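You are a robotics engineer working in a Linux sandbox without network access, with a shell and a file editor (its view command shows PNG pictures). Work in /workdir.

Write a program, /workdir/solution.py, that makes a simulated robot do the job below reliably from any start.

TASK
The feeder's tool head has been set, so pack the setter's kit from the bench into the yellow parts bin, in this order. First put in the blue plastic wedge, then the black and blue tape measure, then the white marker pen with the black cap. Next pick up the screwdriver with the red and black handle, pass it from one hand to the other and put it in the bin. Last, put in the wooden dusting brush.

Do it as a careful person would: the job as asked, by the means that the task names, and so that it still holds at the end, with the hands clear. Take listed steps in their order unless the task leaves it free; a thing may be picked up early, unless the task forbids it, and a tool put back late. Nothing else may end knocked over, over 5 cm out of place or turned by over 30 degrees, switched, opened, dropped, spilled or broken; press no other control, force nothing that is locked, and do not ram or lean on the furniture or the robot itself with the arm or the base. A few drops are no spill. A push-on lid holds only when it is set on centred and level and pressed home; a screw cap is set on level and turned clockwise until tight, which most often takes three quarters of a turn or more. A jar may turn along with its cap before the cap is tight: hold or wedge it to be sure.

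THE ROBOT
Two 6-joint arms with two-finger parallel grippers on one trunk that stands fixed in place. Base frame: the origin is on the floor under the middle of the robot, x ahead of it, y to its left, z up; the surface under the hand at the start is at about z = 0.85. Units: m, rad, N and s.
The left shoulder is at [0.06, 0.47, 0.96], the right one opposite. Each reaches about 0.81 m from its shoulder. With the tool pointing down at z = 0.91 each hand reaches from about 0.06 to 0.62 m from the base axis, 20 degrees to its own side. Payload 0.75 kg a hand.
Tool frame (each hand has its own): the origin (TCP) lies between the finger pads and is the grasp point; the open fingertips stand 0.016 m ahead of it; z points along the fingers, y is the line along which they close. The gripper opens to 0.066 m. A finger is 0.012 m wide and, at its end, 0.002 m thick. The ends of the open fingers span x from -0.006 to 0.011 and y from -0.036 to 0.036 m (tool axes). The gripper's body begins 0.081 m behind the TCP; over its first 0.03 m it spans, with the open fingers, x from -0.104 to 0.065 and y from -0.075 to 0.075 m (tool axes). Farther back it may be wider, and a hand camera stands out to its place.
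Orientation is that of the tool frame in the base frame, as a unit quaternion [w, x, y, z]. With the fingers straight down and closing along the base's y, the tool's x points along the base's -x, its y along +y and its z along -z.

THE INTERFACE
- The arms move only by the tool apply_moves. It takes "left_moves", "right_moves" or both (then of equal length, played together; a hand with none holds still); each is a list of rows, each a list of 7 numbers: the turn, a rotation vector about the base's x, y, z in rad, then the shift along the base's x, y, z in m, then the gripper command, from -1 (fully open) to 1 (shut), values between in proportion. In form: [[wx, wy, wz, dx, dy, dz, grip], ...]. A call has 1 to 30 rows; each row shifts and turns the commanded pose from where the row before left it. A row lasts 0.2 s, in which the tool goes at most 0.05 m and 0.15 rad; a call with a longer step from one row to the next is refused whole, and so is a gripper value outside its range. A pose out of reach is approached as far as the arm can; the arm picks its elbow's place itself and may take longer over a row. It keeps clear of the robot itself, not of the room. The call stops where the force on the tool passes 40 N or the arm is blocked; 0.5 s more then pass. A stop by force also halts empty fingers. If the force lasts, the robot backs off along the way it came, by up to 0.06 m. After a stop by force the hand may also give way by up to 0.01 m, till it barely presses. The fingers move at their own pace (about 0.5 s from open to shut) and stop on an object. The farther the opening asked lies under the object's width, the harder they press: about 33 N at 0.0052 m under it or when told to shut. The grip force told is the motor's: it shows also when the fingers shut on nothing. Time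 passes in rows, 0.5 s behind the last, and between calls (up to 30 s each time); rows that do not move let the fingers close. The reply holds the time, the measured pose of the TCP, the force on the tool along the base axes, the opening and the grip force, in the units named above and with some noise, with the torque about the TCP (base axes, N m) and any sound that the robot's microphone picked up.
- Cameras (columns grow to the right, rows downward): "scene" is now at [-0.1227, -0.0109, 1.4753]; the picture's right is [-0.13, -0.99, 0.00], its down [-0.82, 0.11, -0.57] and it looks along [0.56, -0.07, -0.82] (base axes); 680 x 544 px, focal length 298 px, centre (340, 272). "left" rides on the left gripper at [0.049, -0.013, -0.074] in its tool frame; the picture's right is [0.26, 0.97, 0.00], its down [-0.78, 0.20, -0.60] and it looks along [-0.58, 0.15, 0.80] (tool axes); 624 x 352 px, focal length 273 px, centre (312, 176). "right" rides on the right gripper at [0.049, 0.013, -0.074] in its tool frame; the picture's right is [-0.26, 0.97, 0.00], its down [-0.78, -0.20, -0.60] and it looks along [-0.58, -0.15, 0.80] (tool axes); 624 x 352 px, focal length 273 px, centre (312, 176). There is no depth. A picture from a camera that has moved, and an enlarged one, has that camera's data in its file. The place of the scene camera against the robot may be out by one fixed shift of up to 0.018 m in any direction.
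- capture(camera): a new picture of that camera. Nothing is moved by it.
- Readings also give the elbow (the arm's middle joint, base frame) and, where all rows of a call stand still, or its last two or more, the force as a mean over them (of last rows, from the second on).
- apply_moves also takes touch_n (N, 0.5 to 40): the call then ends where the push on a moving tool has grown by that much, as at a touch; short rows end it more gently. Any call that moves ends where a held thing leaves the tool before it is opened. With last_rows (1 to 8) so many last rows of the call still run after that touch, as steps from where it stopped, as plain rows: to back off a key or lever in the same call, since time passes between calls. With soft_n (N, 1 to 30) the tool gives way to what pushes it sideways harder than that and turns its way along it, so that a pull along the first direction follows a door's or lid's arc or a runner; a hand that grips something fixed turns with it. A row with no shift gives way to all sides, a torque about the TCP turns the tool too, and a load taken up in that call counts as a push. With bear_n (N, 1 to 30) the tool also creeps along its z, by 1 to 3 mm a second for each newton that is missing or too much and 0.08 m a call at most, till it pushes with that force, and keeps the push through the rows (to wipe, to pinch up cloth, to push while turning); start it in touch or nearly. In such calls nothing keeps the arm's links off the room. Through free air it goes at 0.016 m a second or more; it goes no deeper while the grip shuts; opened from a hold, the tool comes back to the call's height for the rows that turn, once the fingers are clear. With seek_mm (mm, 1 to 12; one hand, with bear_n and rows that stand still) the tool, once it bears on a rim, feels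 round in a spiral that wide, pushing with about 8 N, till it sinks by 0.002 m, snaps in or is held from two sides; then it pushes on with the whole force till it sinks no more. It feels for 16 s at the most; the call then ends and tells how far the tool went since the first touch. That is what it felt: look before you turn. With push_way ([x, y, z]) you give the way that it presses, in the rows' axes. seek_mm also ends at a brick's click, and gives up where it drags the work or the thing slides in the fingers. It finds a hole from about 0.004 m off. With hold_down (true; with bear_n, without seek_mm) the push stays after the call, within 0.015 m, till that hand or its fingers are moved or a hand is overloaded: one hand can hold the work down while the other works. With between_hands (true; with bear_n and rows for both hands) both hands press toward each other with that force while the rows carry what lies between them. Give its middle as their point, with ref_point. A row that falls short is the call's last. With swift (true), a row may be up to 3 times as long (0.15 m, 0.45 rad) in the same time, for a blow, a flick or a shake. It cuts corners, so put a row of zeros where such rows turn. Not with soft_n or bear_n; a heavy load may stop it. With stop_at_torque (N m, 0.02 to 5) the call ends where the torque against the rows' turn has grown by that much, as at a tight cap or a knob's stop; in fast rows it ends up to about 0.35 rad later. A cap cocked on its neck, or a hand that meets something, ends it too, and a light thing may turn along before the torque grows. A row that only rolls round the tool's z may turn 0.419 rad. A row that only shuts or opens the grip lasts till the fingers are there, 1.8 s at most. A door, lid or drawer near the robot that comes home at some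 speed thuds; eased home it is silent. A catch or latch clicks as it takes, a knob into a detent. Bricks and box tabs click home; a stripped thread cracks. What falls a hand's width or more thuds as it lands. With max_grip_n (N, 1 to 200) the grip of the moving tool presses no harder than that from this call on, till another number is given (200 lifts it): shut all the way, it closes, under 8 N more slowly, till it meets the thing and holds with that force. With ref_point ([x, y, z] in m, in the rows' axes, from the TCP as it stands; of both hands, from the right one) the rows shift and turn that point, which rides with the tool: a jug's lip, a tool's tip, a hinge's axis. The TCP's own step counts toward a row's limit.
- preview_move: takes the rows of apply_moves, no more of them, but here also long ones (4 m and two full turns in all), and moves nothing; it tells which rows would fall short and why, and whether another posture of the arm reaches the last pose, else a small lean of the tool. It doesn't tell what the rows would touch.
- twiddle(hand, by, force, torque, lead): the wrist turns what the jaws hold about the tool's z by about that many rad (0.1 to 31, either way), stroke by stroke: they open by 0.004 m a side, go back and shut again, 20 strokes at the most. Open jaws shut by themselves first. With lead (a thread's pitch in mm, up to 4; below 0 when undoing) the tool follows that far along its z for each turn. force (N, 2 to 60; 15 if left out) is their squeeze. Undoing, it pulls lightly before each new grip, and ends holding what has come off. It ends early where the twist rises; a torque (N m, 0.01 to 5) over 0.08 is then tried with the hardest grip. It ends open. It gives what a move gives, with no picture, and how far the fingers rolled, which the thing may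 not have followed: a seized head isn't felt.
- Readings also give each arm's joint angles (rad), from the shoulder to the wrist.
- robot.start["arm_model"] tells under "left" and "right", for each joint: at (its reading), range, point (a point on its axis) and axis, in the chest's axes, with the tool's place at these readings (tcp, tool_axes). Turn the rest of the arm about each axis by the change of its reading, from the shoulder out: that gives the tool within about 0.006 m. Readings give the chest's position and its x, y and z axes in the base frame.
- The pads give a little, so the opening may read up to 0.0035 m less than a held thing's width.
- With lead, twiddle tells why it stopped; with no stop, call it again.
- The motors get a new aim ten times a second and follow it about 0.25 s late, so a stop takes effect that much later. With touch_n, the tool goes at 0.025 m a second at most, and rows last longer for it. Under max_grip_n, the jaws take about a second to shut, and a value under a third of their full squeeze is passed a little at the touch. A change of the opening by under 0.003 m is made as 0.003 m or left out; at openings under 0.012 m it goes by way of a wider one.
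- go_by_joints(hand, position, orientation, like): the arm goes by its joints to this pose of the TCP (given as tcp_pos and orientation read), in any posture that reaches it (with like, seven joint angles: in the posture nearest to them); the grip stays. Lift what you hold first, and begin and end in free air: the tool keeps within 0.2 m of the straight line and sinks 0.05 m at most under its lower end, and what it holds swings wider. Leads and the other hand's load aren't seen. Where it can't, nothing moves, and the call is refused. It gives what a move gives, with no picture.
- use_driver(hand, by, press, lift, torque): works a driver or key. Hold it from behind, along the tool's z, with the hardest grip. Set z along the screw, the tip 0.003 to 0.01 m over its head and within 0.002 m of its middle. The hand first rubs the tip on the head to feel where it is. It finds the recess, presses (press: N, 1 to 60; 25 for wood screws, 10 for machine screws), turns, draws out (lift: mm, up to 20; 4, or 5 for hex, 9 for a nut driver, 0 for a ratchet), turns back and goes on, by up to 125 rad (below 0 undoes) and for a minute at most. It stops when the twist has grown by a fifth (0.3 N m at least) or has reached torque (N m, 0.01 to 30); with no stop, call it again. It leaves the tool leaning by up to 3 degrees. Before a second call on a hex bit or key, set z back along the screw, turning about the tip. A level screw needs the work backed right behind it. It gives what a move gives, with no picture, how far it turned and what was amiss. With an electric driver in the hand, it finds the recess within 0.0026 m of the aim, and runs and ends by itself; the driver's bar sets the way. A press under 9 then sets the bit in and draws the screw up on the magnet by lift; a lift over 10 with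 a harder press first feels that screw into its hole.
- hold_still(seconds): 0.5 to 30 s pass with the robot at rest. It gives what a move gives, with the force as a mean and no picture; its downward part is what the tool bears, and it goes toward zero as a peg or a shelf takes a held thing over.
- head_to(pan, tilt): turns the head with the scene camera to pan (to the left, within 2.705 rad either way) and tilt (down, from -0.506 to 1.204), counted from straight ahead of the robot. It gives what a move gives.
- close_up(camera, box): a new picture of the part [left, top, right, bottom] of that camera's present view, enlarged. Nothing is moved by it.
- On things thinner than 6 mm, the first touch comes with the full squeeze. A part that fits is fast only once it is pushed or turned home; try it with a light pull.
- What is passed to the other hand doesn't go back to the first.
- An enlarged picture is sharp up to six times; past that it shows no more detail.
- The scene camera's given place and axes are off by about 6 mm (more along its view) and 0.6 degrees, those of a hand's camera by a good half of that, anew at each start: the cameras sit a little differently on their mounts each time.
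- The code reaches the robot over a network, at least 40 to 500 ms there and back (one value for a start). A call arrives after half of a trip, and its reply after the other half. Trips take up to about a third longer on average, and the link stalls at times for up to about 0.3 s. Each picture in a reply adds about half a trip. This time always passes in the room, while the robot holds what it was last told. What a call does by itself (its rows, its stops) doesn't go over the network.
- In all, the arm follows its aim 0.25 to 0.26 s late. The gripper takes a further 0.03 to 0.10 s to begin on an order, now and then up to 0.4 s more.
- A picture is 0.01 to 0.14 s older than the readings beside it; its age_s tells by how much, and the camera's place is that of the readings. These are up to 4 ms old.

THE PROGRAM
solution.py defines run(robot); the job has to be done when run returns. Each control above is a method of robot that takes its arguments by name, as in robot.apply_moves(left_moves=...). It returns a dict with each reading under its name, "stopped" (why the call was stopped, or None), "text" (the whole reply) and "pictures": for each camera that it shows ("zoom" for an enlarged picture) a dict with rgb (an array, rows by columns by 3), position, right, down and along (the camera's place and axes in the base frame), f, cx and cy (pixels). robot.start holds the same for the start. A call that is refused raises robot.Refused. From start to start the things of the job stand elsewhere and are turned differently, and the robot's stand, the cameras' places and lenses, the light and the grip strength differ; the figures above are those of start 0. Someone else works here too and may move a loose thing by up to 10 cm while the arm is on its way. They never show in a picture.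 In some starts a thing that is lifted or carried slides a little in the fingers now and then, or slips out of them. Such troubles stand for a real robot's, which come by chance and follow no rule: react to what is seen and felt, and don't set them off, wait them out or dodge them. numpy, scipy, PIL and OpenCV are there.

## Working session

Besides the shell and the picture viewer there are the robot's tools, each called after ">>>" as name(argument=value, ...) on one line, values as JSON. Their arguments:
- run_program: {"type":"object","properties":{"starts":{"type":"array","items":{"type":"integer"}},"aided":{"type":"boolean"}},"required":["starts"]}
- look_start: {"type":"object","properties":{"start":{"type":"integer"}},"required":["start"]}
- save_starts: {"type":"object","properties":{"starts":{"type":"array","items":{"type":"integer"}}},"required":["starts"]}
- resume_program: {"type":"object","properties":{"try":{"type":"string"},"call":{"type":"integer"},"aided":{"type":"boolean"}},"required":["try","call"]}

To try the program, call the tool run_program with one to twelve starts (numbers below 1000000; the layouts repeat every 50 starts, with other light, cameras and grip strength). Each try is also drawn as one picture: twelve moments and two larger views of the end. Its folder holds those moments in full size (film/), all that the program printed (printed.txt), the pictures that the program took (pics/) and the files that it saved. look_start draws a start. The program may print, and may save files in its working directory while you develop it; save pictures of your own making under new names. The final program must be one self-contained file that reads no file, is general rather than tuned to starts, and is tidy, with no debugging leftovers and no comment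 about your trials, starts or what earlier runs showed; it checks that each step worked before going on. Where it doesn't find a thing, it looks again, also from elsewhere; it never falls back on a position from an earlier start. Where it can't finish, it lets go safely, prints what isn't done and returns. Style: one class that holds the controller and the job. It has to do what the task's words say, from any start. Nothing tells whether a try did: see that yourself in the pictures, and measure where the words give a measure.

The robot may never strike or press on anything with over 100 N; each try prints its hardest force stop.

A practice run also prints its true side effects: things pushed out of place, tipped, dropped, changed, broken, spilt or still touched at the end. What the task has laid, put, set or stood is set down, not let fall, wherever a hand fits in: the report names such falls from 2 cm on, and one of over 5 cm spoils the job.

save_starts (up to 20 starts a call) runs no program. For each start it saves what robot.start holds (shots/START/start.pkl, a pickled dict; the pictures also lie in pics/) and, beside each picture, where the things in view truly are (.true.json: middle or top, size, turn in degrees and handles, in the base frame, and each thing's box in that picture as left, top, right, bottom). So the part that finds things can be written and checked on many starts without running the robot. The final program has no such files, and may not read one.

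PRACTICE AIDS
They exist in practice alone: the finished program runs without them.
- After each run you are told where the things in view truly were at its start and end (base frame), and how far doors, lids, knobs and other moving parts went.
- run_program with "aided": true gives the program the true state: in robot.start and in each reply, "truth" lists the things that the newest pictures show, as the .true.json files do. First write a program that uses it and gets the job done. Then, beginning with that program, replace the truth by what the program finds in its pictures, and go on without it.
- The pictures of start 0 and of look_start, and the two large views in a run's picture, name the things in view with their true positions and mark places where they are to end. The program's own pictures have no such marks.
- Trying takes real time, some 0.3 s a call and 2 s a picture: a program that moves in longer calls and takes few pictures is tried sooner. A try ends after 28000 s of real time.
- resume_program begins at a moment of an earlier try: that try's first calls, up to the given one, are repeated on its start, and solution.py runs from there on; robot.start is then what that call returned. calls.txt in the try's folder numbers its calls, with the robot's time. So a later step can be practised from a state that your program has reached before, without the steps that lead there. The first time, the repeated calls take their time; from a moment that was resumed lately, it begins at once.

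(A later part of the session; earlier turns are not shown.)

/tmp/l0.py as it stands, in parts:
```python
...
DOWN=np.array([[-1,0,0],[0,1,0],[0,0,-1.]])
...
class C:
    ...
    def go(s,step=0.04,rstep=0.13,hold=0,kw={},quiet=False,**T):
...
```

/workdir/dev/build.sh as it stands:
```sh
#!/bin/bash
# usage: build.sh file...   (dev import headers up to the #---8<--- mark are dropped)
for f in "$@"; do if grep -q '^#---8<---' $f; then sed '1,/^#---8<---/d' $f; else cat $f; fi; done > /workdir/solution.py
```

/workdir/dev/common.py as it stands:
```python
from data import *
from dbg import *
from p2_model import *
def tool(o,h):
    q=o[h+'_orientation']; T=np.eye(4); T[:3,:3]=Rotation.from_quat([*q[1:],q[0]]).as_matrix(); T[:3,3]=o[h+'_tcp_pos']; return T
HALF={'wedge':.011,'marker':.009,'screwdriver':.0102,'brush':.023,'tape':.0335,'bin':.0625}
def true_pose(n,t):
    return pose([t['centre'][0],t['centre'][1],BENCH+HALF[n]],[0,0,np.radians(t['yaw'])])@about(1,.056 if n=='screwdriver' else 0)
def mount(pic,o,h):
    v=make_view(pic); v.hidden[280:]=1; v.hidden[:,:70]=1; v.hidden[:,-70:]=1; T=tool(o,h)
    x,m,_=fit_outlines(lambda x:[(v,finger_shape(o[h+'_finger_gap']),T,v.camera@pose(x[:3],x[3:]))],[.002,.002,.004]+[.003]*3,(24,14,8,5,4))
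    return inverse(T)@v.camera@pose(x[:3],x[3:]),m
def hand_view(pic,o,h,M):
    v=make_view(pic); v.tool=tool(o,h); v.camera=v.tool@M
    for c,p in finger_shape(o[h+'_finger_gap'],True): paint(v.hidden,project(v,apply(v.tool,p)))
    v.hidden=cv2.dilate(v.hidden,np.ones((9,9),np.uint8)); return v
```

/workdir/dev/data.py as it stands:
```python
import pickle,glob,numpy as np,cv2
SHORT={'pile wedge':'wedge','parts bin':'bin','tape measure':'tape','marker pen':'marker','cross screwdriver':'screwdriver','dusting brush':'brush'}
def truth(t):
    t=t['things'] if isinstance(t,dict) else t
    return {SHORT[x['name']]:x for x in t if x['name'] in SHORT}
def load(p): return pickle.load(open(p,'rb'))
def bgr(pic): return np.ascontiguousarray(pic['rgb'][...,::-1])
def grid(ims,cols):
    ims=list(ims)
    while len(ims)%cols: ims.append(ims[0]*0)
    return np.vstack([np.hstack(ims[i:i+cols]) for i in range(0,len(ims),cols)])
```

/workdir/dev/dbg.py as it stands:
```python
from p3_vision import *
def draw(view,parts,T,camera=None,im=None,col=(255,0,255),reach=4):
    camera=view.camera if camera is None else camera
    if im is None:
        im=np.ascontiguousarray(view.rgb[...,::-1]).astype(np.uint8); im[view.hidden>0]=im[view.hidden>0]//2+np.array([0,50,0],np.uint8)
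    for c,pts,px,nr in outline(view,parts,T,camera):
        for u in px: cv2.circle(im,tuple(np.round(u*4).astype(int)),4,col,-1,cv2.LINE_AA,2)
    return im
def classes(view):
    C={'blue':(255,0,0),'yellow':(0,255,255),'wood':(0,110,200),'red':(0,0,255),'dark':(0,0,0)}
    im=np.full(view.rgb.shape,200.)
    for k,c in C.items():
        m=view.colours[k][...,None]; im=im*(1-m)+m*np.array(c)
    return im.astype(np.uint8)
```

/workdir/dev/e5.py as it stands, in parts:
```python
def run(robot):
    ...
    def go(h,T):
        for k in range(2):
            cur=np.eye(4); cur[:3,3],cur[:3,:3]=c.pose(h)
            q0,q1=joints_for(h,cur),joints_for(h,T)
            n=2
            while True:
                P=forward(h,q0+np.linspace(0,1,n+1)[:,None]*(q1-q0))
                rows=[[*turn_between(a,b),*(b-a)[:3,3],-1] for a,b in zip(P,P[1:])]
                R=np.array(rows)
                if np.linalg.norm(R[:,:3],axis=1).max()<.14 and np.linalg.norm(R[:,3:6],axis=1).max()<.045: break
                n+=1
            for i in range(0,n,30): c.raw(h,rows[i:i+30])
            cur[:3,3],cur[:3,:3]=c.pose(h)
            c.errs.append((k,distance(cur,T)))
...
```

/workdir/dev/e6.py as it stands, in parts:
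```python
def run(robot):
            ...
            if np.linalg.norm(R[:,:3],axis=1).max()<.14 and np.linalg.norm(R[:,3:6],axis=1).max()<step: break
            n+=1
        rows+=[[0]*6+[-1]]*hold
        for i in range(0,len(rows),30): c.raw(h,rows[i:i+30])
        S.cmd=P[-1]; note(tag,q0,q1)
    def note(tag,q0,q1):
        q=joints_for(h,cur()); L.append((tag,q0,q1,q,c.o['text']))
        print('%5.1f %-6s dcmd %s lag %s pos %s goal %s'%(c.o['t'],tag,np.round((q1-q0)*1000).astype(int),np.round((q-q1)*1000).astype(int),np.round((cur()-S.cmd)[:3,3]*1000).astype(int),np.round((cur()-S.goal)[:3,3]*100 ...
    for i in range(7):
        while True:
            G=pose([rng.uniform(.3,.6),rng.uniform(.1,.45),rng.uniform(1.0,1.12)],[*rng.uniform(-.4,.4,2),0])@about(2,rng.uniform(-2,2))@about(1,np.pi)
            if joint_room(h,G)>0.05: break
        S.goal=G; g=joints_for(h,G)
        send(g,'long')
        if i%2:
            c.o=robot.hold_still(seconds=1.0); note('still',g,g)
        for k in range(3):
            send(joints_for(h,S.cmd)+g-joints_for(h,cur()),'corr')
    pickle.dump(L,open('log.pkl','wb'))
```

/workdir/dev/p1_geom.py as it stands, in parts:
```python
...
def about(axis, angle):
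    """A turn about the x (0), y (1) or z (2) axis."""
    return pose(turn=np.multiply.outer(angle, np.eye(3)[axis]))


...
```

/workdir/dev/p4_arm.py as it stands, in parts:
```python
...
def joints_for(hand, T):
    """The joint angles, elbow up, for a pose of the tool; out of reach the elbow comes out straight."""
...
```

>>> run_program(starts=[1], aided=true)

```text
start 1: the program ran to its end; ended at 52 s after 31 calls; force stops 0; side effects: none; picture: runs/008_start1/film.png
truly, at the start (base frame, m): pile wedge middle [0.502, 0.203, 0.861], turned 148.0 degrees; parts bin middle [0.372, -0.045, 0.912], turned -114.0 degrees; tape measure middle [0.462, -0.229, 0.883], turned 69.0 degrees; marker pen middle [0.382, 0.424, 0.859], turned -127.0 degrees; cross screwdriver middle [0.383, -0.373, 0.865], turned 23.0 degrees; dusting brush middle [0.51, 0.315, 0.873], turned 161.0 degrees; pile ticket middle [0.53, -0.4, 0.85], its own corners [[0.495, -0.335, 0.85], [0.489, -0.461, 0.85], [0.565, -0.465, 0.85], [0.571, -0.339, 0.851]], 100% lying open; ticket pad middle [0.55, -0.57, 0.855], turned -86.0 degrees; pile ticket middle [0.53, -0.25, 0.85], its own corners [[0.49, -0.188, 0.85], [0.494, -0.315, 0.85], [0.57, -0.312, 0.851], [0.566, -0.185, 0.85]], 100% lying open
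truly, at the end (base frame, m): pile wedge middle [0.502, 0.203, 0.861], turned 148.0 degrees; parts bin middle [0.372, -0.045, 0.912], turned -114.0 degrees; tape measure middle [0.462, -0.229, 0.883], turned 69.0 degrees; marker pen middle [0.382, 0.424, 0.859], turned -127.0 degrees; cross screwdriver middle [0.383, -0.373, 0.865], turned 23.0 degrees; dusting brush middle [0.51, 0.315, 0.873], turned 161.0 degrees; pile ticket middle [0.53, -0.4, 0.85], its own corners [[0.495, -0.335, 0.85], [0.489, -0.461, 0.85], [0.565, -0.465, 0.85], [0.571, -0.339, 0.851]], 100% lying open; ticket pad middle [0.55, -0.57, 0.855], turned -86.0 degrees; sponge middle [0.63, 0.35, 0.866]; pile ticket middle [0.53, -0.25, 0.85], its own corners [[0.49, -0.188, 0.85], [0.494, -0.315, 0.85], [0.57, -0.312, 0.851], [0.566, -0.185, 0.85]], 100% lying open
ag [ 13   0  -2 -24  21   3] pos [-2  4  1] goal [-1  1  1] 
 13.8 corr   dcmd [ 1  1 -1 -1 -7 -3] lag [ 12   0  -3 -22  28   6] pos [-2  5  1] goal [-1  1  1] 
 14.8 corr   dcmd [ 1  0  1 -1 -6 -3] lag [ 11   3 -10 -23  22   9] pos [-1  2  2] goal [ 1 -2  0] 
 18.9 long   dcmd [  559   -64    83   -91   264 -1592] lag [ -1  19   9   3 -14   6] pos [  3  -1 -11] goal [  3  -1 -11] 
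 19.9 corr   dcmd [  1 -19  -9  -3  14  -6] lag [ -2  21  20   5 -13   8] pos [  1   0 -14] goal [-1  1 -3] 
 21.0 corr   dcmd [  0  -2 -10  -2  -1  -2] lag [ 2 21 17  3 -7  7] pos [  1   1 -13] goal [0 1 1] 
 22.0 corr   dcmd [-4 -1  3  3 -6  1] lag [ 5 21 13  1  0  4] pos [  1   2 -11] goal [0 1 2] 
 23.7 long   dcmd [-289  264 -375 -169    7 -716] lag [  5 -17  31  18 -13  14] pos [ 1  6 -1] goal [ 1  6 -1] 
 25.5 still  dcmd [0 0 0 0 0 0] lag [  4 -10  18  18  -5   8] pos [ 1  5 -1] goal [ 1  5 -1] 
 26.6 corr   dcmd [ -4  10 -18 -18   5  -8] lag [  1 -17  26  24 -10   6] pos [0 5 0] goal [-1  0  1] 
 27.7 corr   dcmd [ 4  7 -8 -6  5  2] lag [-2 -8  9 15 -1  6] pos [0 2 1] goal [-1 -3  1] 
 28.7 corr   dcmd [ 3 -9 18  9 -9  1] lag [-5  0 -2 16  3  1] pos [0 1 0] goal [ 0 -1 -1] 
 34.0 long   dcmd [ 355 -890 1182  457 -802 3066] lag [ 11  27 -30 -26  47  19] pos [-1  0 -2] goal [-1  0 -2] 
 35.0 corr   dcmd [-11 -27  30  26 -47 -19] lag [ 18  28 -35 -27  49  34] pos [ 0  2 -1] goal [1 2 1] 
 36.2 corr   dcmd [ -7  -1   5   1  -2 -15] lag [ 17  27 -34 -25  46  36] pos [ 0  2 -1] goal [0 0 0] 
 37.2 corr   dcmd [ 1  1 -1 -2  3 -2] lag [ 15  26 -33 -22  44  32] pos [1 2 0] goal [0 0 0] 
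 39.9 long   dcmd [  -52   218  -328   -41   605 -1161] lag [ 17 -10  -5 -12  11  25] pos [-2  4  4] goal [-2  4  4] 
 41.7 still  dcmd [0 0 0 0 0 0] lag [ 16  -6 -10 -13  17  23] pos [-2  3  5] goal [-2  3  5] 
 42.8 corr   dcmd [-16   6  10  13 -17 -23] lag [ 17 -13 -19 -17  18  23] pos [-2  3  9] goal [ 0 -1  4] 
 43.8 corr   dcmd [-1  6  9  4 -1  0] lag [ 17 -13 -21 -19  19  21] pos [-2  2  9] goal [ 0 -1  0] 
 44.9 corr   dcmd [ 1  0  2  2 -1  2] lag [ 16 -13 -18 -17  17  18] pos [-2  2  8] goal [ 0  0 -1] 
 48.6 long   dcmd [ -451   525  -784  -528   227 -2288] lag [-1 -1 -2 19  8  1] pos [1 3 0] goal [1 3 0] 
 49.6 corr   dcmd [  1   1   2 -19  -8  -1] lag [-4  1 -9 22 17 -2] pos [0 3 1] goal [-1  0  1] 
 50.7 corr   dcmd [ 3 -2  8 -3 -9  2] lag [ -6   0 -10  23  15  -4] pos [0 2 2] goal [ 0 -1  0] 
 51.7 corr   dcmd [ 3  0  1 -1  3  3] lag [-9  1 -8 25 11 -4] pos [0 1 0] goal [ 0 -1 -1]
```

```bash
cd /workdir; head -14 runs/008_start1/printed.txt; python3 - <<'E'
import pickle
L=pickle.load(open('runs/008_start1/log.pkl','rb'))
print(L[0][-1]); print(L[1][-1])
E
```

```text
  2.3 long   dcmd [ 499 -149  469 -320 -436 -436] lag [-3 15  3 13  3  0] pos [ 1  1 -8] goal [ 1  1 -8] 
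  3.4 corr   dcmd [  3 -15  -3 -13  -3   0] lag [-3 16 10 16  1 -5] pos [  1   1 -11] goal [ 0  1 -3] 
  4.4 corr   dcmd [ 1 -1 -7 -3  2  5] lag [ -4  16  14  14  -1 -11] pos [  1   1 -12] goal [ 0  0 -1] 
  5.5 corr   dcmd [ 0  0 -4  1  1  6] lag [ -2  14  18  13  -4 -15] pos [  1   1 -12] goal [0 0 0] 
  9.8 long   dcmd [-348  364 -312  377  211 1986] lag [ 15  -2   3 -26   9  -1] pos [0 3 0] goal [0 3 0] 
 11.6 still  dcmd [0 0 0 0 0 0] lag [ 13   1  -2 -24  14   0] pos [0 3 0] goal [0 3 0] 
 12.7 corr   dcmd [-13  -1   2  24 -14   0] lag [ 13   0  -2 -24  21   3] pos [-2  4  1] goal [-1  1  1] 
 13.8 corr   dcmd [ 1  1 -1 -1 -7 -3] lag [ 12   0  -3 -22  28   6] pos [-2  5  1] goal [-1  1  1] 
 14.8 corr   dcmd [ 1  0  1 -1 -6 -3] lag [ 11   3 -10 -23  22   9] pos [-1  2  2] goal [ 1 -2  0] 
 18.9 long   dcmd [  559   -64    83   -91   264 -1592] lag [ -1  19   9   3 -14   6] pos [  3  -1 -11] goal [  3  -1 -11] 
 19.9 corr   dcmd [  1 -19  -9  -3  14  -6] lag [ -2  21  20   5 -13   8] pos [  1   0 -14] goal [-1  1 -3] 
 21.0 corr   dcmd [  0  -2 -10  -2  -1  -2] lag [ 2 21 17  3 -7  7] pos [  1   1 -13] goal [0 1 1] 
 22.0 corr   dcmd [-4 -1  3  3 -6  1] lag [ 5 21 13  1  0  4] pos [  1   2 -11] goal [0 1 2] 
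 23.7 long   dcmd [-289  264 -375 -169    7 -716] lag [  5 -17  31  18 -13  14] pos [ 1  6 -1] goal [ 1  6 -1] 
t: 2.3
left_tcp_pos: [0.3799, 0.2051, 1.0897]
left_orientation: [-0.108, -0.436, 0.886, -0.116]
left_force: [17.1, -9.9, 9.0]
left_torque: [0.2, 0.22, -0.13]
left_finger_gap: 0.0661
left_finger_force: 0.1
left_joint angles: [0.546, 0.124, 0.0, 1.349, 0.307, 1.585, 1.477]
left_elbow: [0.1419, 0.42, 1.2501]
right_tcp_pos: [0.3005, -0.4703, 1.1585]
right_orientation: [-0.003, 0.002, 1.0, -0.001]
right_force: [-1.0, 0.5, -2.1]
right_torque: [0.05, -0.29, 0.0]
right_finger_gap: 0.0661
right_finger_force: 0.1
right_joint angles: [0.0, -0.335, 0.0, 1.583, -0.002, 1.902, 0.003]
right_elbow: [0.0169, -0.47, 1.263]
left joints allow a turn about the tool's z of: [4.538, -1.571]
chest position: [0.0, 0.0001, 0.9599]
chest axes: [[1.0, 0.0, 0.0], [0.0, 1.0, 0.0], [0.0, 0.0, 1.0]]
head pan, tilt: [0.009, 1.011]
t: 3.4
left_tcp_pos: [0.3782, 0.205, 1.0951]
left_orientation: [-0.108, -0.438, 0.884, -0.125]
left_force: [6.5, -5.2, -1.5]
left_torque: [0.16, 0.05, -0.05]
left_finger_gap: 0.0661
left_finger_force: 0.2
left_joint angles: [0.543, 0.112, 0.0, 1.351, 0.319, 1.581, 1.48]
left_elbow: [0.1392, 0.4221, 1.251]
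right_tcp_pos: [0.3005, -0.4703, 1.1585]
right_orientation: [-0.003, 0.002, 1.0, -0.001]
right_force: [-0.5, -0.6, -1.9]
right_torque: [0.06, -0.26, 0.0]
right_finger_gap: 0.0661
right_finger_force: 0.0
right_joint angles: [0.0, -0.335, 0.0, 1.583, -0.002, 1.902, 0.003]
right_elbow: [0.0169, -0.47, 1.263]
left joints allow a turn about the tool's z of: [4.538, -1.571]
chest position: [0.0, 0.0001, 0.9599]
chest axes: [[1.0, 0.0, 0.0], [0.0, 1.0, 0.0], [0.0, 0.0, 1.0]]
head pan, tilt: [0.009, 1.011]
```

```bash
cd /workdir; cat runs/007_start*/printed.txt; python3 - <<'E'
import sys
sys.path.insert(0,'dev')
from common import *
from p4_arm import *
np.set_printoptions(precision=2,suppress=True,linewidth=150)
for s in (1,4):
  L=load(f'runs/007_start{s}/log.pkl')
  for e in L[1:-1]:
    h=e['cam']; print(s,h,e['tag'],joints_for(h,tool(e['o'],h)), e['o'][h+'_force'])
E
```

```text
[9, 4, 8, 3, 6, 6, 5, 7, 9, 3, 9, 7, 5, 4, 5, 2, 5, 4, 2, 6, 7, 13, 9, 5] [3, 20, 3, 2, 6, 4, 16, 2, 1, 9, 1, 2, 2, 2, 3, 6, 12, 2, 1, 2, 1, 1, 1, 4]
[7, 3, 11, 5, 5, 6, 7, 3, 12, 2, 7, 8, 6, 7, 4, 22, 16, 4, 6, 12, 4, 7, 10, 12] [1, 6, 2, 2, 2, 4, 1, 1, 1, 7, 2, 1, 2, 1, 21, 18, 21, 2, 2, 10, 2, 1, 2, 3]
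[11, 3, 5, 6, 4, 7, 2, 1, 8, 22, 18, 19, 4, 7, 12, 12, 13, 8, 14, 12, 1, 15, 17, 19] [1, 13, 2, 3, 2, 4, 1, 8, 4, 1, 16, 5, 2, 2, 2, 19, 1, 1, 1, 2, 1, 2, 14, 2]
1 left park [ 0.02 -0.48  1.68 -0.01  1.95  0.02] [10.6, 0.4, 9.9]
1 left v0 [-1.16  0.34  1.2   0.44  1.28  1.38] [-7.1, 18.9, -7.7]
1 left v1 [-0.81  0.7   0.58 -0.42  1.63 -2.46] [24.1, -26.4, 12.0]
1 left v2 [-1.27  0.56  0.74  0.33  1.82 -0.06] [9.3, -30.9, 13.0]
1 left v3 [-0.79  0.2   1.31 -0.36  1.26  1.21] [16.0, -14.6, 8.1]
1 left v4 [-1.45  0.17  1.42  0.31  1.24 -1.33] [1.4, -20.3, 6.5]
1 left v5 [-1.11 -0.21  1.87 -0.02  0.9  -0.37] [7.9, -11.4, 6.6]
1 left v6 [-1.05  0.67  0.62 -0.18  1.55 -2.08] [13.9, -24.7, 10.0]
1 left v7 [-0.85 -0.08  1.66  0.01  0.94  1.89] [10.4, -13.1, 6.6]
1 left v8 [-0.99  0.12  1.48  0.11  1.02  2.46] [-8.5, 14.9, -8.3]
1 left v9 [-0.92  0.24  1.34 -0.39  1.21 -0.92] [8.9, -13.7, 7.1]
1 left v10 [-1.43  0.55  0.84  0.52  1.87 -0.32] [-2.8, 27.9, -11.3]
1 right park [ 0.   -0.49  1.69 -0.    1.94  0.  ] [1.5, -0.6, 1.0]
1 right v0 [ 0.5   0.13  1.32  0.31  1.56 -1.55] [-11.5, -7.6, -8.7]
1 right v1 [ 1.29 -0.45  1.97 -0.31  1.29  0.79] [2.5, 12.6, 5.8]
1 right v2 [ 0.87  0.23  1.21  0.07  1.34 -2.13] [5.1, 4.6, 6.6]
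1 right v3 [0.77 0.25 1.21 0.28 1.64 0.21] [10.5, 9.7, 8.2]
1 right v4 [ 0.51  0.6   0.72  0.46  1.68 -1.7 ] [20.4, 10.4, 7.7]
1 right v5 [ 0.94  0.33  1.07 -0.16  1.66 -0.23] [14.1, 20.2, 8.6]
1 right v6 [ 0.89  0.14  1.35 -0.07  1.39 -0.8 ] [11.7, 15.0, 7.1]
1 right v7 [ 0.98 -0.17  1.75  0.1   1.14  0.83] [6.8, 12.9, 6.4]
1 right v8 [0.68 0.39 1.03 0.38 1.79 0.18] [-16.6, -14.3, -10.7]
1 right v9 [ 0.55  0.11  1.42  0.37  1.35 -1.77] [15.6, 9.8, 6.8]
1 right v10 [ 1.16 -0.45  2.04 -0.16  0.92  0.93] [3.2, 11.8, 6.2]
4 left park [ 0.03 -0.48  1.68 -0.01  1.95  0.02] [11.4, -1.0, 10.6]
4 left v0 [-1.01  0.28  1.3   0.4   1.19  1.51] [-10.4, 15.3, -5.3]
4 left v1 [-1.15  0.45  0.92  0.32  1.71  0.02] [5.8, -14.9, 9.3]
4 left v2 [-0.63  0.24  1.26 -0.41  1.33  1.35] [19.7, -13.0, 9.0]
4 left v3 [-1.3   0.05  1.55  0.26  1.17 -1.19] [3.1, -19.4, 5.9]
4 left v4 [-0.88 -0.24  1.91 -0.17  0.91 -0.09] [11.6, -12.2, 6.4]
4 left v5 [-0.93  0.6   0.71 -0.2   1.54 -1.96] [9.5, -11.0, 10.2]
4 left v6 [-0.9   0.6   0.58 -0.    1.69 -1.97] [-10.3, 12.4, -11.1]
4 left v7 [-0.66 -0.05  1.63 -0.11  0.95  2.11] [14.5, -11.6, 7.3]
4 left v8 [-0.82  0.11  1.49  0.    1.01  2.67] [-10.3, 13.7, -7.6]
4 left v9 [-0.76  0.24  1.32 -0.45  1.27 -0.77] [11.2, -11.2, 6.5]
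4 left v10 [-1.31  0.4   1.09  0.51  1.73 -0.26] [-4.1, 16.6, -4.8]
4 right park [-0.03 -0.49  1.67  0.02  1.96 -0.02] [1.5, 0.1, 0.5]
4 right v0 [ 0.53  0.39  0.94  0.31  1.67 -1.49] [-19.8, -12.5, -11.3]
4 right v1 [ 1.17 -0.26  1.81 -0.27  1.23  0.67] [4.7, 13.6, 6.8]
4 right v2 [ 0.84  0.55  0.77  0.07  1.49 -2.14] [22.1, 24.9, 11.6]
4 right v3 [0.76 0.58 0.72 0.28 1.82 0.25] [23.8, 23.0, 12.3]
4 right v4 [ 1.29  0.62  0.68 -0.42  1.59  2.71] [9.1, 34.2, 11.6]
4 right v5 [ 0.87  0.4   0.98 -0.07  1.51 -0.84] [16.8, 20.2, 11.1]
4 right v6 [0.94 0.03 1.52 0.12 1.16 0.79] [10.8, 15.6, 7.0]
4 right v7 [ 0.57  0.38  1.05  0.35  1.45 -1.72] [15.6, 9.3, 8.2]
4 right v8 [ 1.06 -0.24  1.85 -0.09  0.9   0.81] [6.0, 14.0, 6.4]
4 right v9 [0.76 0.56 0.81 0.27 1.51 0.74] [-20.9, -19.2, -11.8]
4 right v10 [ 0.86 -0.01  1.53 -0.01  1.24  0.5 ] [13.4, 13.2, 7.7]
```

```bash
cd /workdir; python3 - <<'E'
s=open('dev/e6.py').read()
s=s.replace("for i in range(7):","for i in range(30):").replace("if i%2:","if 0:").replace("range(3):","range(2):")
s=s.replace("[rng.uniform(.3,.6),rng.uniform(.1,.45),rng.uniform(1.0,1.12)],[*rng.uniform(-.4,.4,2),0])@about(2,rng.uniform(-2,2))","[rng.uniform(.25,.55),rng.uniform(-.2,.2),rng.uniform(1.06,1.12)],[*rng.uniform(-.55,.55,2),0])@about(2,rng.uniform(-3,3))")
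s=s.replace("    for i in range(30):","    c.go(right=([0.25,-0.47,1.16],DOWN),quiet=True)\n    for i in range(30):")
s=s.replace("    pickle.dump","    print('.\\n'*400)\n    pickle.dump")
open('dev/e6.py','w').write(s)
E
cd dev; ./build.sh p1_geom.py p4_arm.py /tmp/l0.py e6.py
```

```text
(no output)
```

>>> run_program(starts=[1])

```text
start 1: the program ran to its end; ended at 186 s after 92 calls; force stops 0; side effects: none; picture: runs/009_start1/film.png
truly, at the start (base frame, m): pile wedge middle [0.502, 0.203, 0.861], turned 148.0 degrees; parts bin middle [0.372, -0.045, 0.912], turned -114.0 degrees; tape measure middle [0.462, -0.229, 0.883], turned 69.0 degrees; marker pen middle [0.382, 0.424, 0.859], turned -127.0 degrees; cross screwdriver middle [0.383, -0.373, 0.865], turned 23.0 degrees; dusting brush middle [0.51, 0.315, 0.873], turned 161.0 degrees; pile ticket middle [0.53, -0.4, 0.85], its own corners [[0.495, -0.335, 0.85], [0.489, -0.461, 0.85], [0.565, -0.465, 0.85], [0.571, -0.339, 0.851]], 100% lying open; ticket pad middle [0.55, -0.57, 0.855], turned -86.0 degrees; pile ticket middle [0.53, -0.25, 0.85], its own corners [[0.49, -0.188, 0.85], [0.494, -0.315, 0.85], [0.57, -0.312, 0.851], [0.566, -0.185, 0.85]], 100% lying open
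truly, at the end (base frame, m): pile wedge middle [0.502, 0.203, 0.861], turned 148.0 degrees; parts bin middle [0.372, -0.045, 0.912], turned -114.0 degrees; tape measure middle [0.462, -0.229, 0.883], turned 69.0 degrees; marker pen middle [0.382, 0.424, 0.859], turned -127.0 degrees; cross screwdriver middle [0.383, -0.373, 0.865], turned 23.0 degrees; dusting brush middle [0.51, 0.315, 0.873], turned 161.0 degrees; pile ticket middle [0.53, -0.25, 0.85], its own corners [[0.49, -0.188, 0.85], [0.494, -0.315, 0.85], [0.57, -0.312, 0.851], [0.566, -0.185, 0.85]], 100% lying open; pile ticket middle [0.53, -0.4, 0.85], its own corners [[0.495, -0.335, 0.85], [0.489, -0.461, 0.85], [0.565, -0.465, 0.85], [0.571, -0.339, 0.851]], 100% lying open; ticket pad middle [0.55, -0.57, 0.855], turned -86.0 degrees
  0] 
157.2 corr   dcmd [  0   4  -8   2   6 -11] lag [ 12  15  17 -27  -3  22] pos [  1   0 -13] goal [-1  0  0] 
162.0 long   dcmd [  150   157  -227  -198   285 -2569] lag [-14  -5   4  29  11  -8] pos [-4  2 -1] goal [-4  2 -1] 
163.1 corr   dcmd [ 14   5  -4 -29 -11   8] lag [-14  -2  -1  29  21 -21] pos [-4  2 -1] goal [0 1 0] 
164.1 corr   dcmd [  0  -3   5  -1 -10  13] lag [-15   0  -6  25  20 -23] pos [-4  1  0] goal [ 0 -2  1] 
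169.2 long   dcmd [-154  249 -278 -134  305 2465] lag [  6 -31  58 -10 -25   1] pos [-3  5 -1] goal [-3  5 -1] 
170.2 corr   dcmd [ -6  31 -58  10  25  -1] lag [  7 -33  61 -13 -24   3] pos [-3  5 -1] goal [-1  1  0] 
171.3 corr   dcmd [-1  2 -3  3 -1 -2] lag [  7 -27  50 -16 -17   4] pos [-3  5  0] goal [ 0 -1  0] 
174.6 long   dcmd [  134  -130   137   399   -35 -1387] lag [-9 22 10  8 -9  1] pos [  0  -4 -13] goal [  0  -4 -13] 
175.6 corr   dcmd [  9 -22 -10  -8   9  -1] lag [-9 30 14  9 -2 -3] pos [  0  -3 -18] goal [-1  1 -5] 
176.7 corr   dcmd [ 0 -8 -4 -2 -7  4] lag [-7 22 16 12 -3 -7] pos [  0  -2 -15] goal [0 1 3] 
178.3 long   dcmd [ 102 -313  468 -253 -150  525] lag [-1 27 -5  4 -4 -9] pos [ 4 -3 -9] goal [ 4 -3 -9] 
179.3 corr   dcmd [  1 -27   5  -4   4   9] lag [ 0 24 -1 -1 -8 -3] pos [ 4 -4 -9] goal [0 0 0] 
180.4 corr   dcmd [-1  2 -4  5  4 -6] lag [  1  22   4  -3 -10   3] pos [ 3 -3 -9] goal [0 1 0] 
183.4 long   dcmd [ -560   150    37   648  -539 -1761] lag [ -9   0  -7  18  32 -12] pos [-2  3  1] goal [-2  3  1] 
184.4 corr   dcmd [  9   0   7 -18 -32  12] lag [-16   2 -14  23  35 -19] pos [-4  1  3] goal [-2 -2  2] 
185.5 corr   dcmd [ 6 -2  7 -5 -3  7] lag [-17   4 -13  26  27 -22] pos [-4  0  2] goal [ 0 -2  0] 
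.
.
.
.
.
.
.
.
.
.
.
.
.
.
.
.
.
.
.
.
.
.
.
.
.
.
.
.
.
.
.
.
.
.
.
.
.
.
.
.
.
.
.
.
.
.
.
.
.
.
.
.
.
.
.
.
.
.
.
.
.
.
.
.
.
.
.
.
.
.
.
.
.
.
.
.
.
.
.
.
.
.
.
.
.
.
.
.
.
.
.
.
.
.
.
.
.
.
.
.
.
.
.
.
.
.
.
.
.
.
.
.
.
.
.
.
.
.
.
.
.
.
.
.
.
.
.
.
.
.
.
.
.
.
.
.
.
.
.
.
.
.
.
.
.
.
.
.
.
.
.
.
.
.
.
.
.
.
.
.
.
.
.
.
.
.
.
.
.
.
.
.
.
.
.
.
.
.
.
.
.
.
.
.
.
.
.
.
.
.
.
.
.
.
.
.
.
.
.
.
.
.
.
.
.
.
.
.
.
.
.
.
.
.
.
.
.
.
.
.
.
.
.
.
.
.
.
.
.
.
.
.
.
.
.
.
.
.
.
.
.
.
.
.
.
.
.
.
.
.
.
.
.
.
.
.
.
.
.
.
.
.
.
.
.
.
.
.
.
.
.
.
.
.
.
.
.
.
.
.
.
.
.
.
.
.
.
.
.
.
.
.
.
.
.
.
.
.
.
.
.
.
.
.
.
.
.
.
.
.
.
.
.
.
.
.
.
.
.
.
.
.
.
.
.
.
.
.
.
.
.
.
.
.
.
.
.
.
.
.
.
.
.
.
.
.
.
.
.
.
.
.
.
.
.
.
.
.
.
.
.
.
.
.
.
.
.
.
.
.
.
.
.
.
.
.
.
.
.
.
.
.
.
.
.
.
.
.
.
.
.
.
.
.
.
.
.
.
.
.
```

```bash
cd /workdir; grep -v '^\.$' runs/009_start1/printed.txt | python3 -c "
import sys,re,numpy as np
L=sys.stdin.read().splitlines()
E=[np.linalg.norm([int(x) for x in re.search(r'goal \[(.*?)\]',l).group(1).split()]) for l in L]
print(np.round(np.array(E).reshape(-1,3)).astype(int).T)
for i in range(0,len(L),3):
  if max(E[i+1],E[i+2])>6: print('\n'.join(L[i:i+3]))
"
```

```text
Traceback (most recent call last):
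  File "<string>", line 4, in <module>
    E=[np.linalg.norm([int(x) for x in re.search(r'goal \[(.*?)\]',l).group(1).split()]) for l in L]
                                       ^^^^^^^^^^^^^^^^^^^^^^^^^^^^^^^^^^^^
AttributeError: 'NoneType' object has no attribute 'group'
```

```bash
cd /workdir; grep goal runs/009_start1/printed.txt | python3 -c "
import sys,re,numpy as np
L=sys.stdin.read().splitlines()
E=[np.linalg.norm([int(x) for x in re.search(r'goal \[(.*?)\]',l).group(1).split()]) for l in L]
print(np.round(np.array(E).reshape(-1,3)).astype(int).T)
for i in range(0,len(L),3):
  if max(E[i+1],E[i+2])>6: print('\n'.join(L[i:i+3]))
"
```

```text
[[ 7  4  5 14  4 11  4  8  3 14  6  4  7  9  5  4  7  5  2  3 10  5  5  9
  13  5  6 14 10  4]
 [ 0  2  1  1  1  3  7  1  2  1  1  1  3  4  2  3  3  0 14  2  2  2 10  3
   1  1  1  5  0  3]
 [ 0  2  1  1  1  1  7  1  7  1  1  0  2  4  1  3  2  1  5  3  1  1 10  2
   1  2  1  3  1  2]]
 40.3 long   dcmd [-199  217 -229  423  114 3293] lag [ -3  18 -35   5  51  -2] pos [-2  3  1] goal [-2  3  1] 
 41.4 corr   dcmd [  3 -18  35  -5 -51   2] lag [ -6  35 -41  11  52   0] pos [-1  0 -5] goal [ 0 -3 -6] 
 42.5 corr   dcmd [  3 -17   7  -5  -1  -2] lag [-10  51 -46  16  52   2] pos [ -1  -3 -12] goal [ 0 -3 -6] 
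 55.6 long   dcmd [ -56  478 -766  -69  225 -151] lag [-9 -5  0 27 11 -9] pos [-1  2  2] goal [-1  2  2] 
 56.7 corr   dcmd [  9   5   0 -27 -11   9] lag [-11   4 -18  21  19 -13] pos [-2  0  3] goal [-1 -2  1] 
 57.7 corr   dcmd [ 2 -9 18  6 -9  4] lag [-12  15 -15  20  16 -12] pos [-2 -2 -4] goal [ 1 -2 -7] 
114.7 long   dcmd [-203  -39  115  -41 -395 3200] lag [ -1  31 -54   8  65  -6] pos [ 0  2 -1] goal [ 0  2 -1] 
115.7 corr   dcmd [  1 -31  54  -8 -65   6] lag [ -2  57 -53  11  65  -5] pos [  2  -1 -15] goal [  2  -3 -14] 
116.8 corr   dcmd [  2 -26  -1  -3   0  -1] lag [ -4  62 -50   3  61   2] pos [  2  -4 -18] goal [-1 -2 -4] 
140.8 long   dcmd [  38  164 -237   97 -224 1045] lag [  1  20 -38  -9  66 -10] pos [-5  1 -1] goal [-5  1 -1] 
141.8 corr   dcmd [ -1 -20  38   9 -66  10] lag [  4  41 -46  -7  60  -7] pos [  0   0 -10] goal [ 5 -1 -9] 
143.0 corr   dcmd [ -2 -22   8  -2   6  -3] lag [  5  57 -44  -1  56  -4] pos [  3   1 -20] goal [ 3  1 -9] 
```

```bash
cd /workdir; python3 - <<'E'
import sys
sys.path.insert(0,'dev')
from common import *
L=load('runs/006_start16/log.pkl')
print([(i,e['cam'],e['tag']) for i,e in enumerate(L)])
ims=[cv2.resize(bgr(e['pic']),(468,264)) for e in L]
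cv2.imwrite('tmp/a.png',grid(ims[:24],4))
E
```

```text
[(0, 'scene', 'base'), (1, 'left', 'pile wedge:pre'), (2, 'left', 'pile wedge:held'), (3, 'left', 'pile wedge:over'), (4, 'left', 'pile wedge:over2'), (5, 'left', 'pile wedge:in'), (6, 'scene', 'pile wedge:in'), (7, 'scene', 'pile wedge:out'), (8, 'left', 'marker pen:pre'), (9, 'left', 'marker pen:held'), (10, 'left', 'marker pen:over'), (11, 'left', 'marker pen:over2'), (12, 'left', 'marker pen:in'), (13, 'scene', 'marker pen:in'), (14, 'scene', 'marker pen:out'), (15, 'left', 'dusting brush:pre'), (16, 'left', 'dusting brush:held'), (17, 'left', 'dusting brush:over'), (18, 'left', 'dusting brush:over2'), (19, 'left', 'dusting brush:in'), (20, 'scene', 'dusting brush:in'), (21, 'scene', 'dusting brush:out')]
```

View /workdir/tmp/a.png

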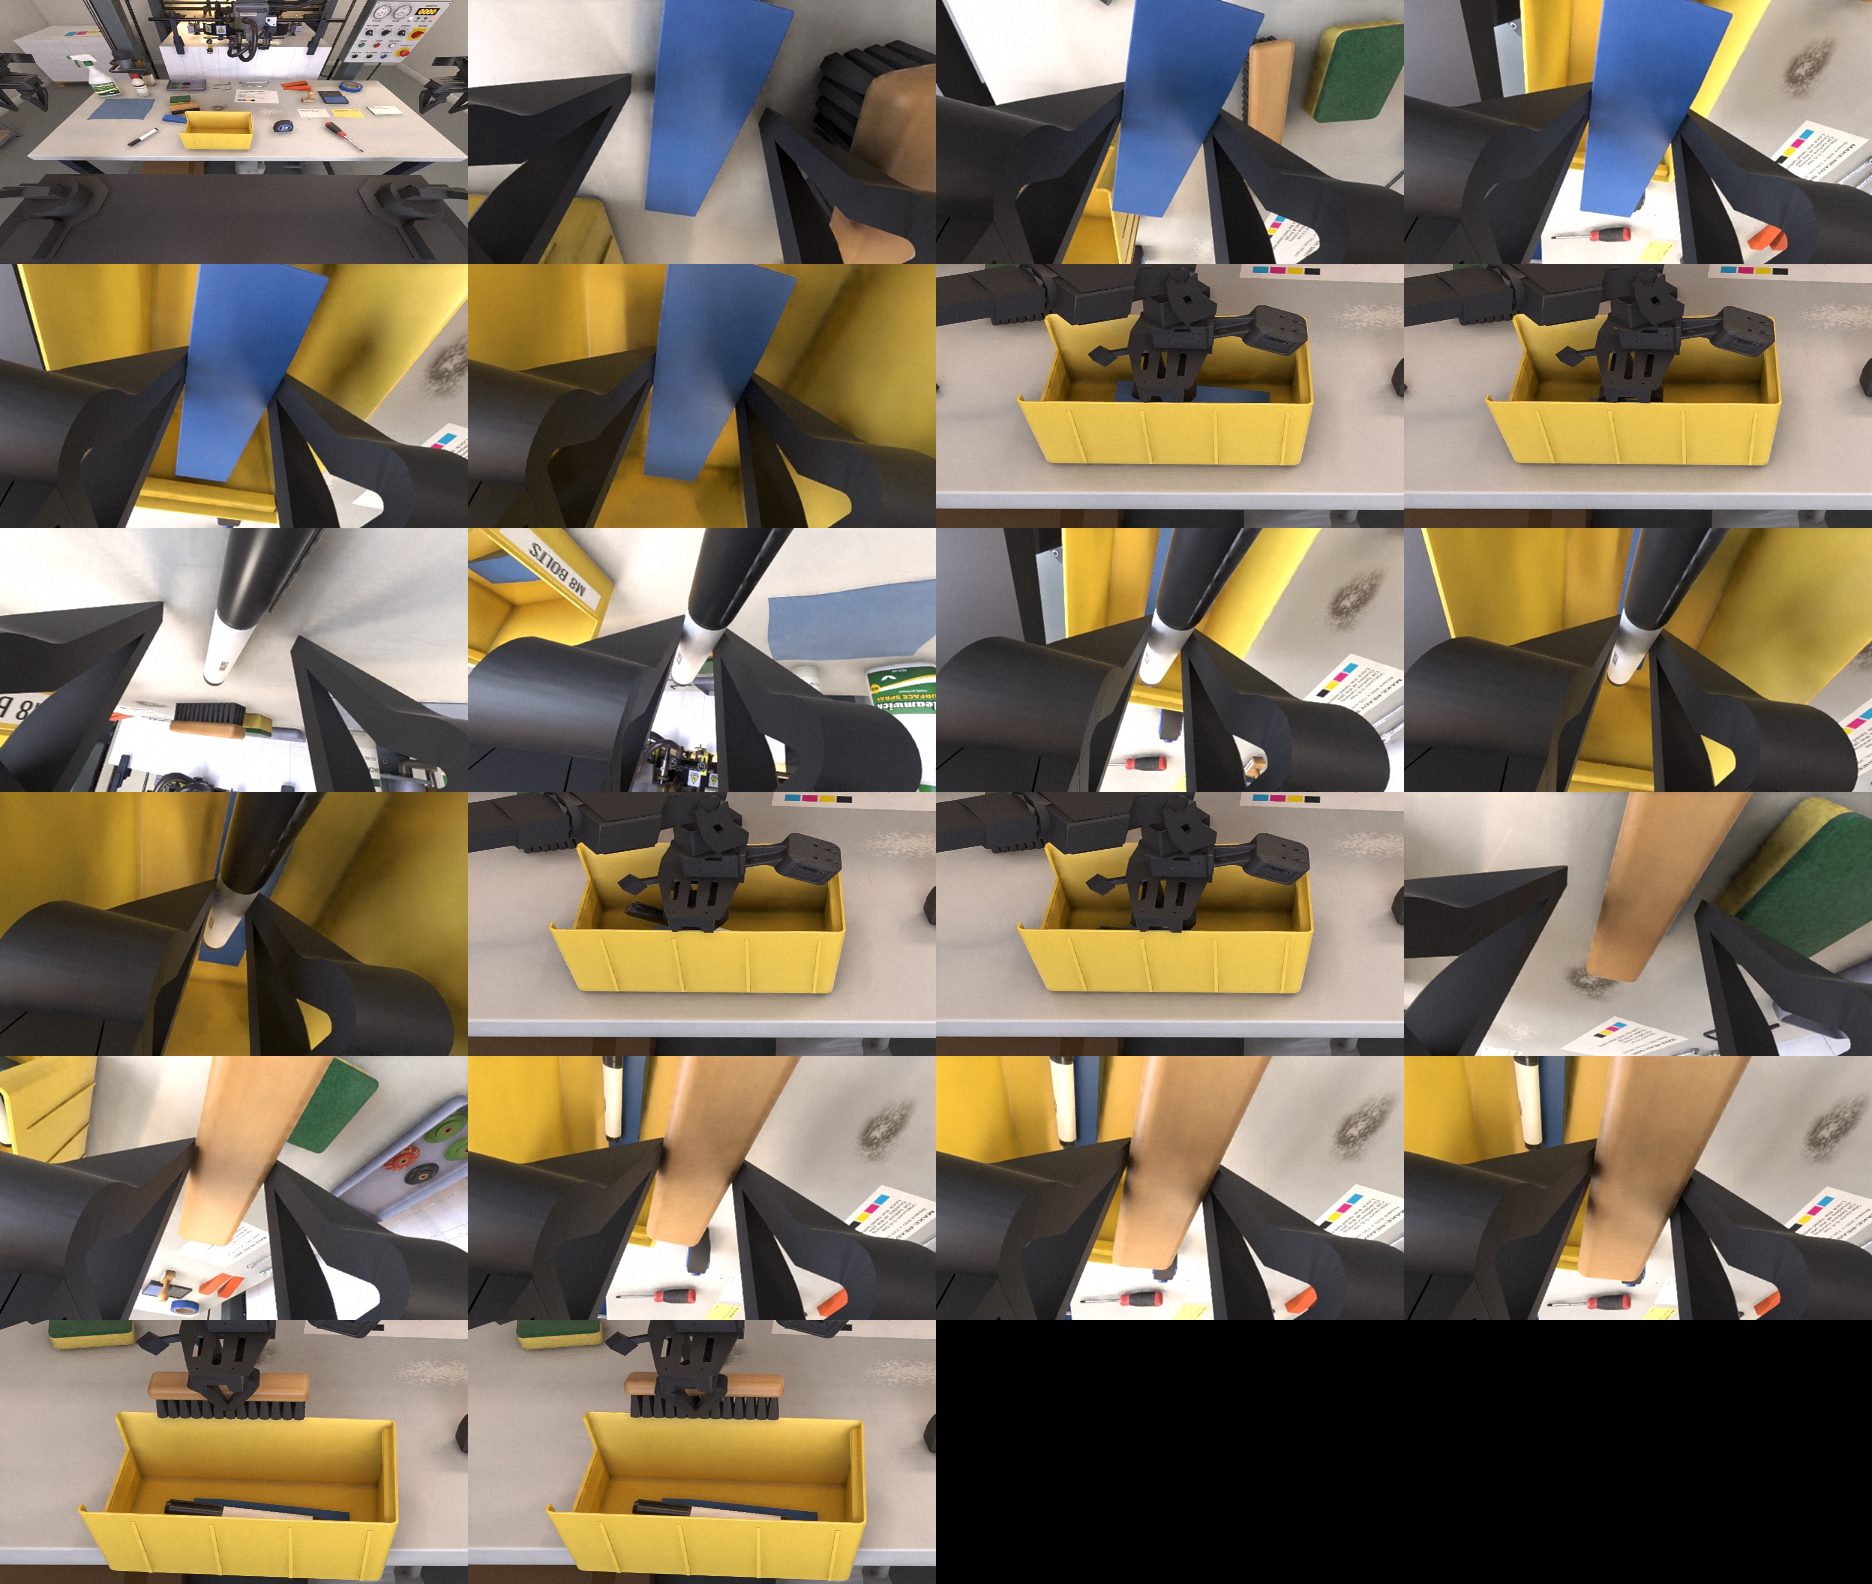

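```bash
cd /workdir; python3 - <<'E'
import sys
sys.path.insert(0,'dev')
from common import *
import os
# measure the ledge: draw candidate lines on hand views of the bin
L=load('runs/007_start1/log.pkl')
ims=[]
for e in L[2:-1]:
    if e['tag']=='park': continue
    ims.append(bgr(e['pic']))
cv2.imwrite('tmp/a.png',grid(ims[:9],3))
E
```

```text
(no output)
```

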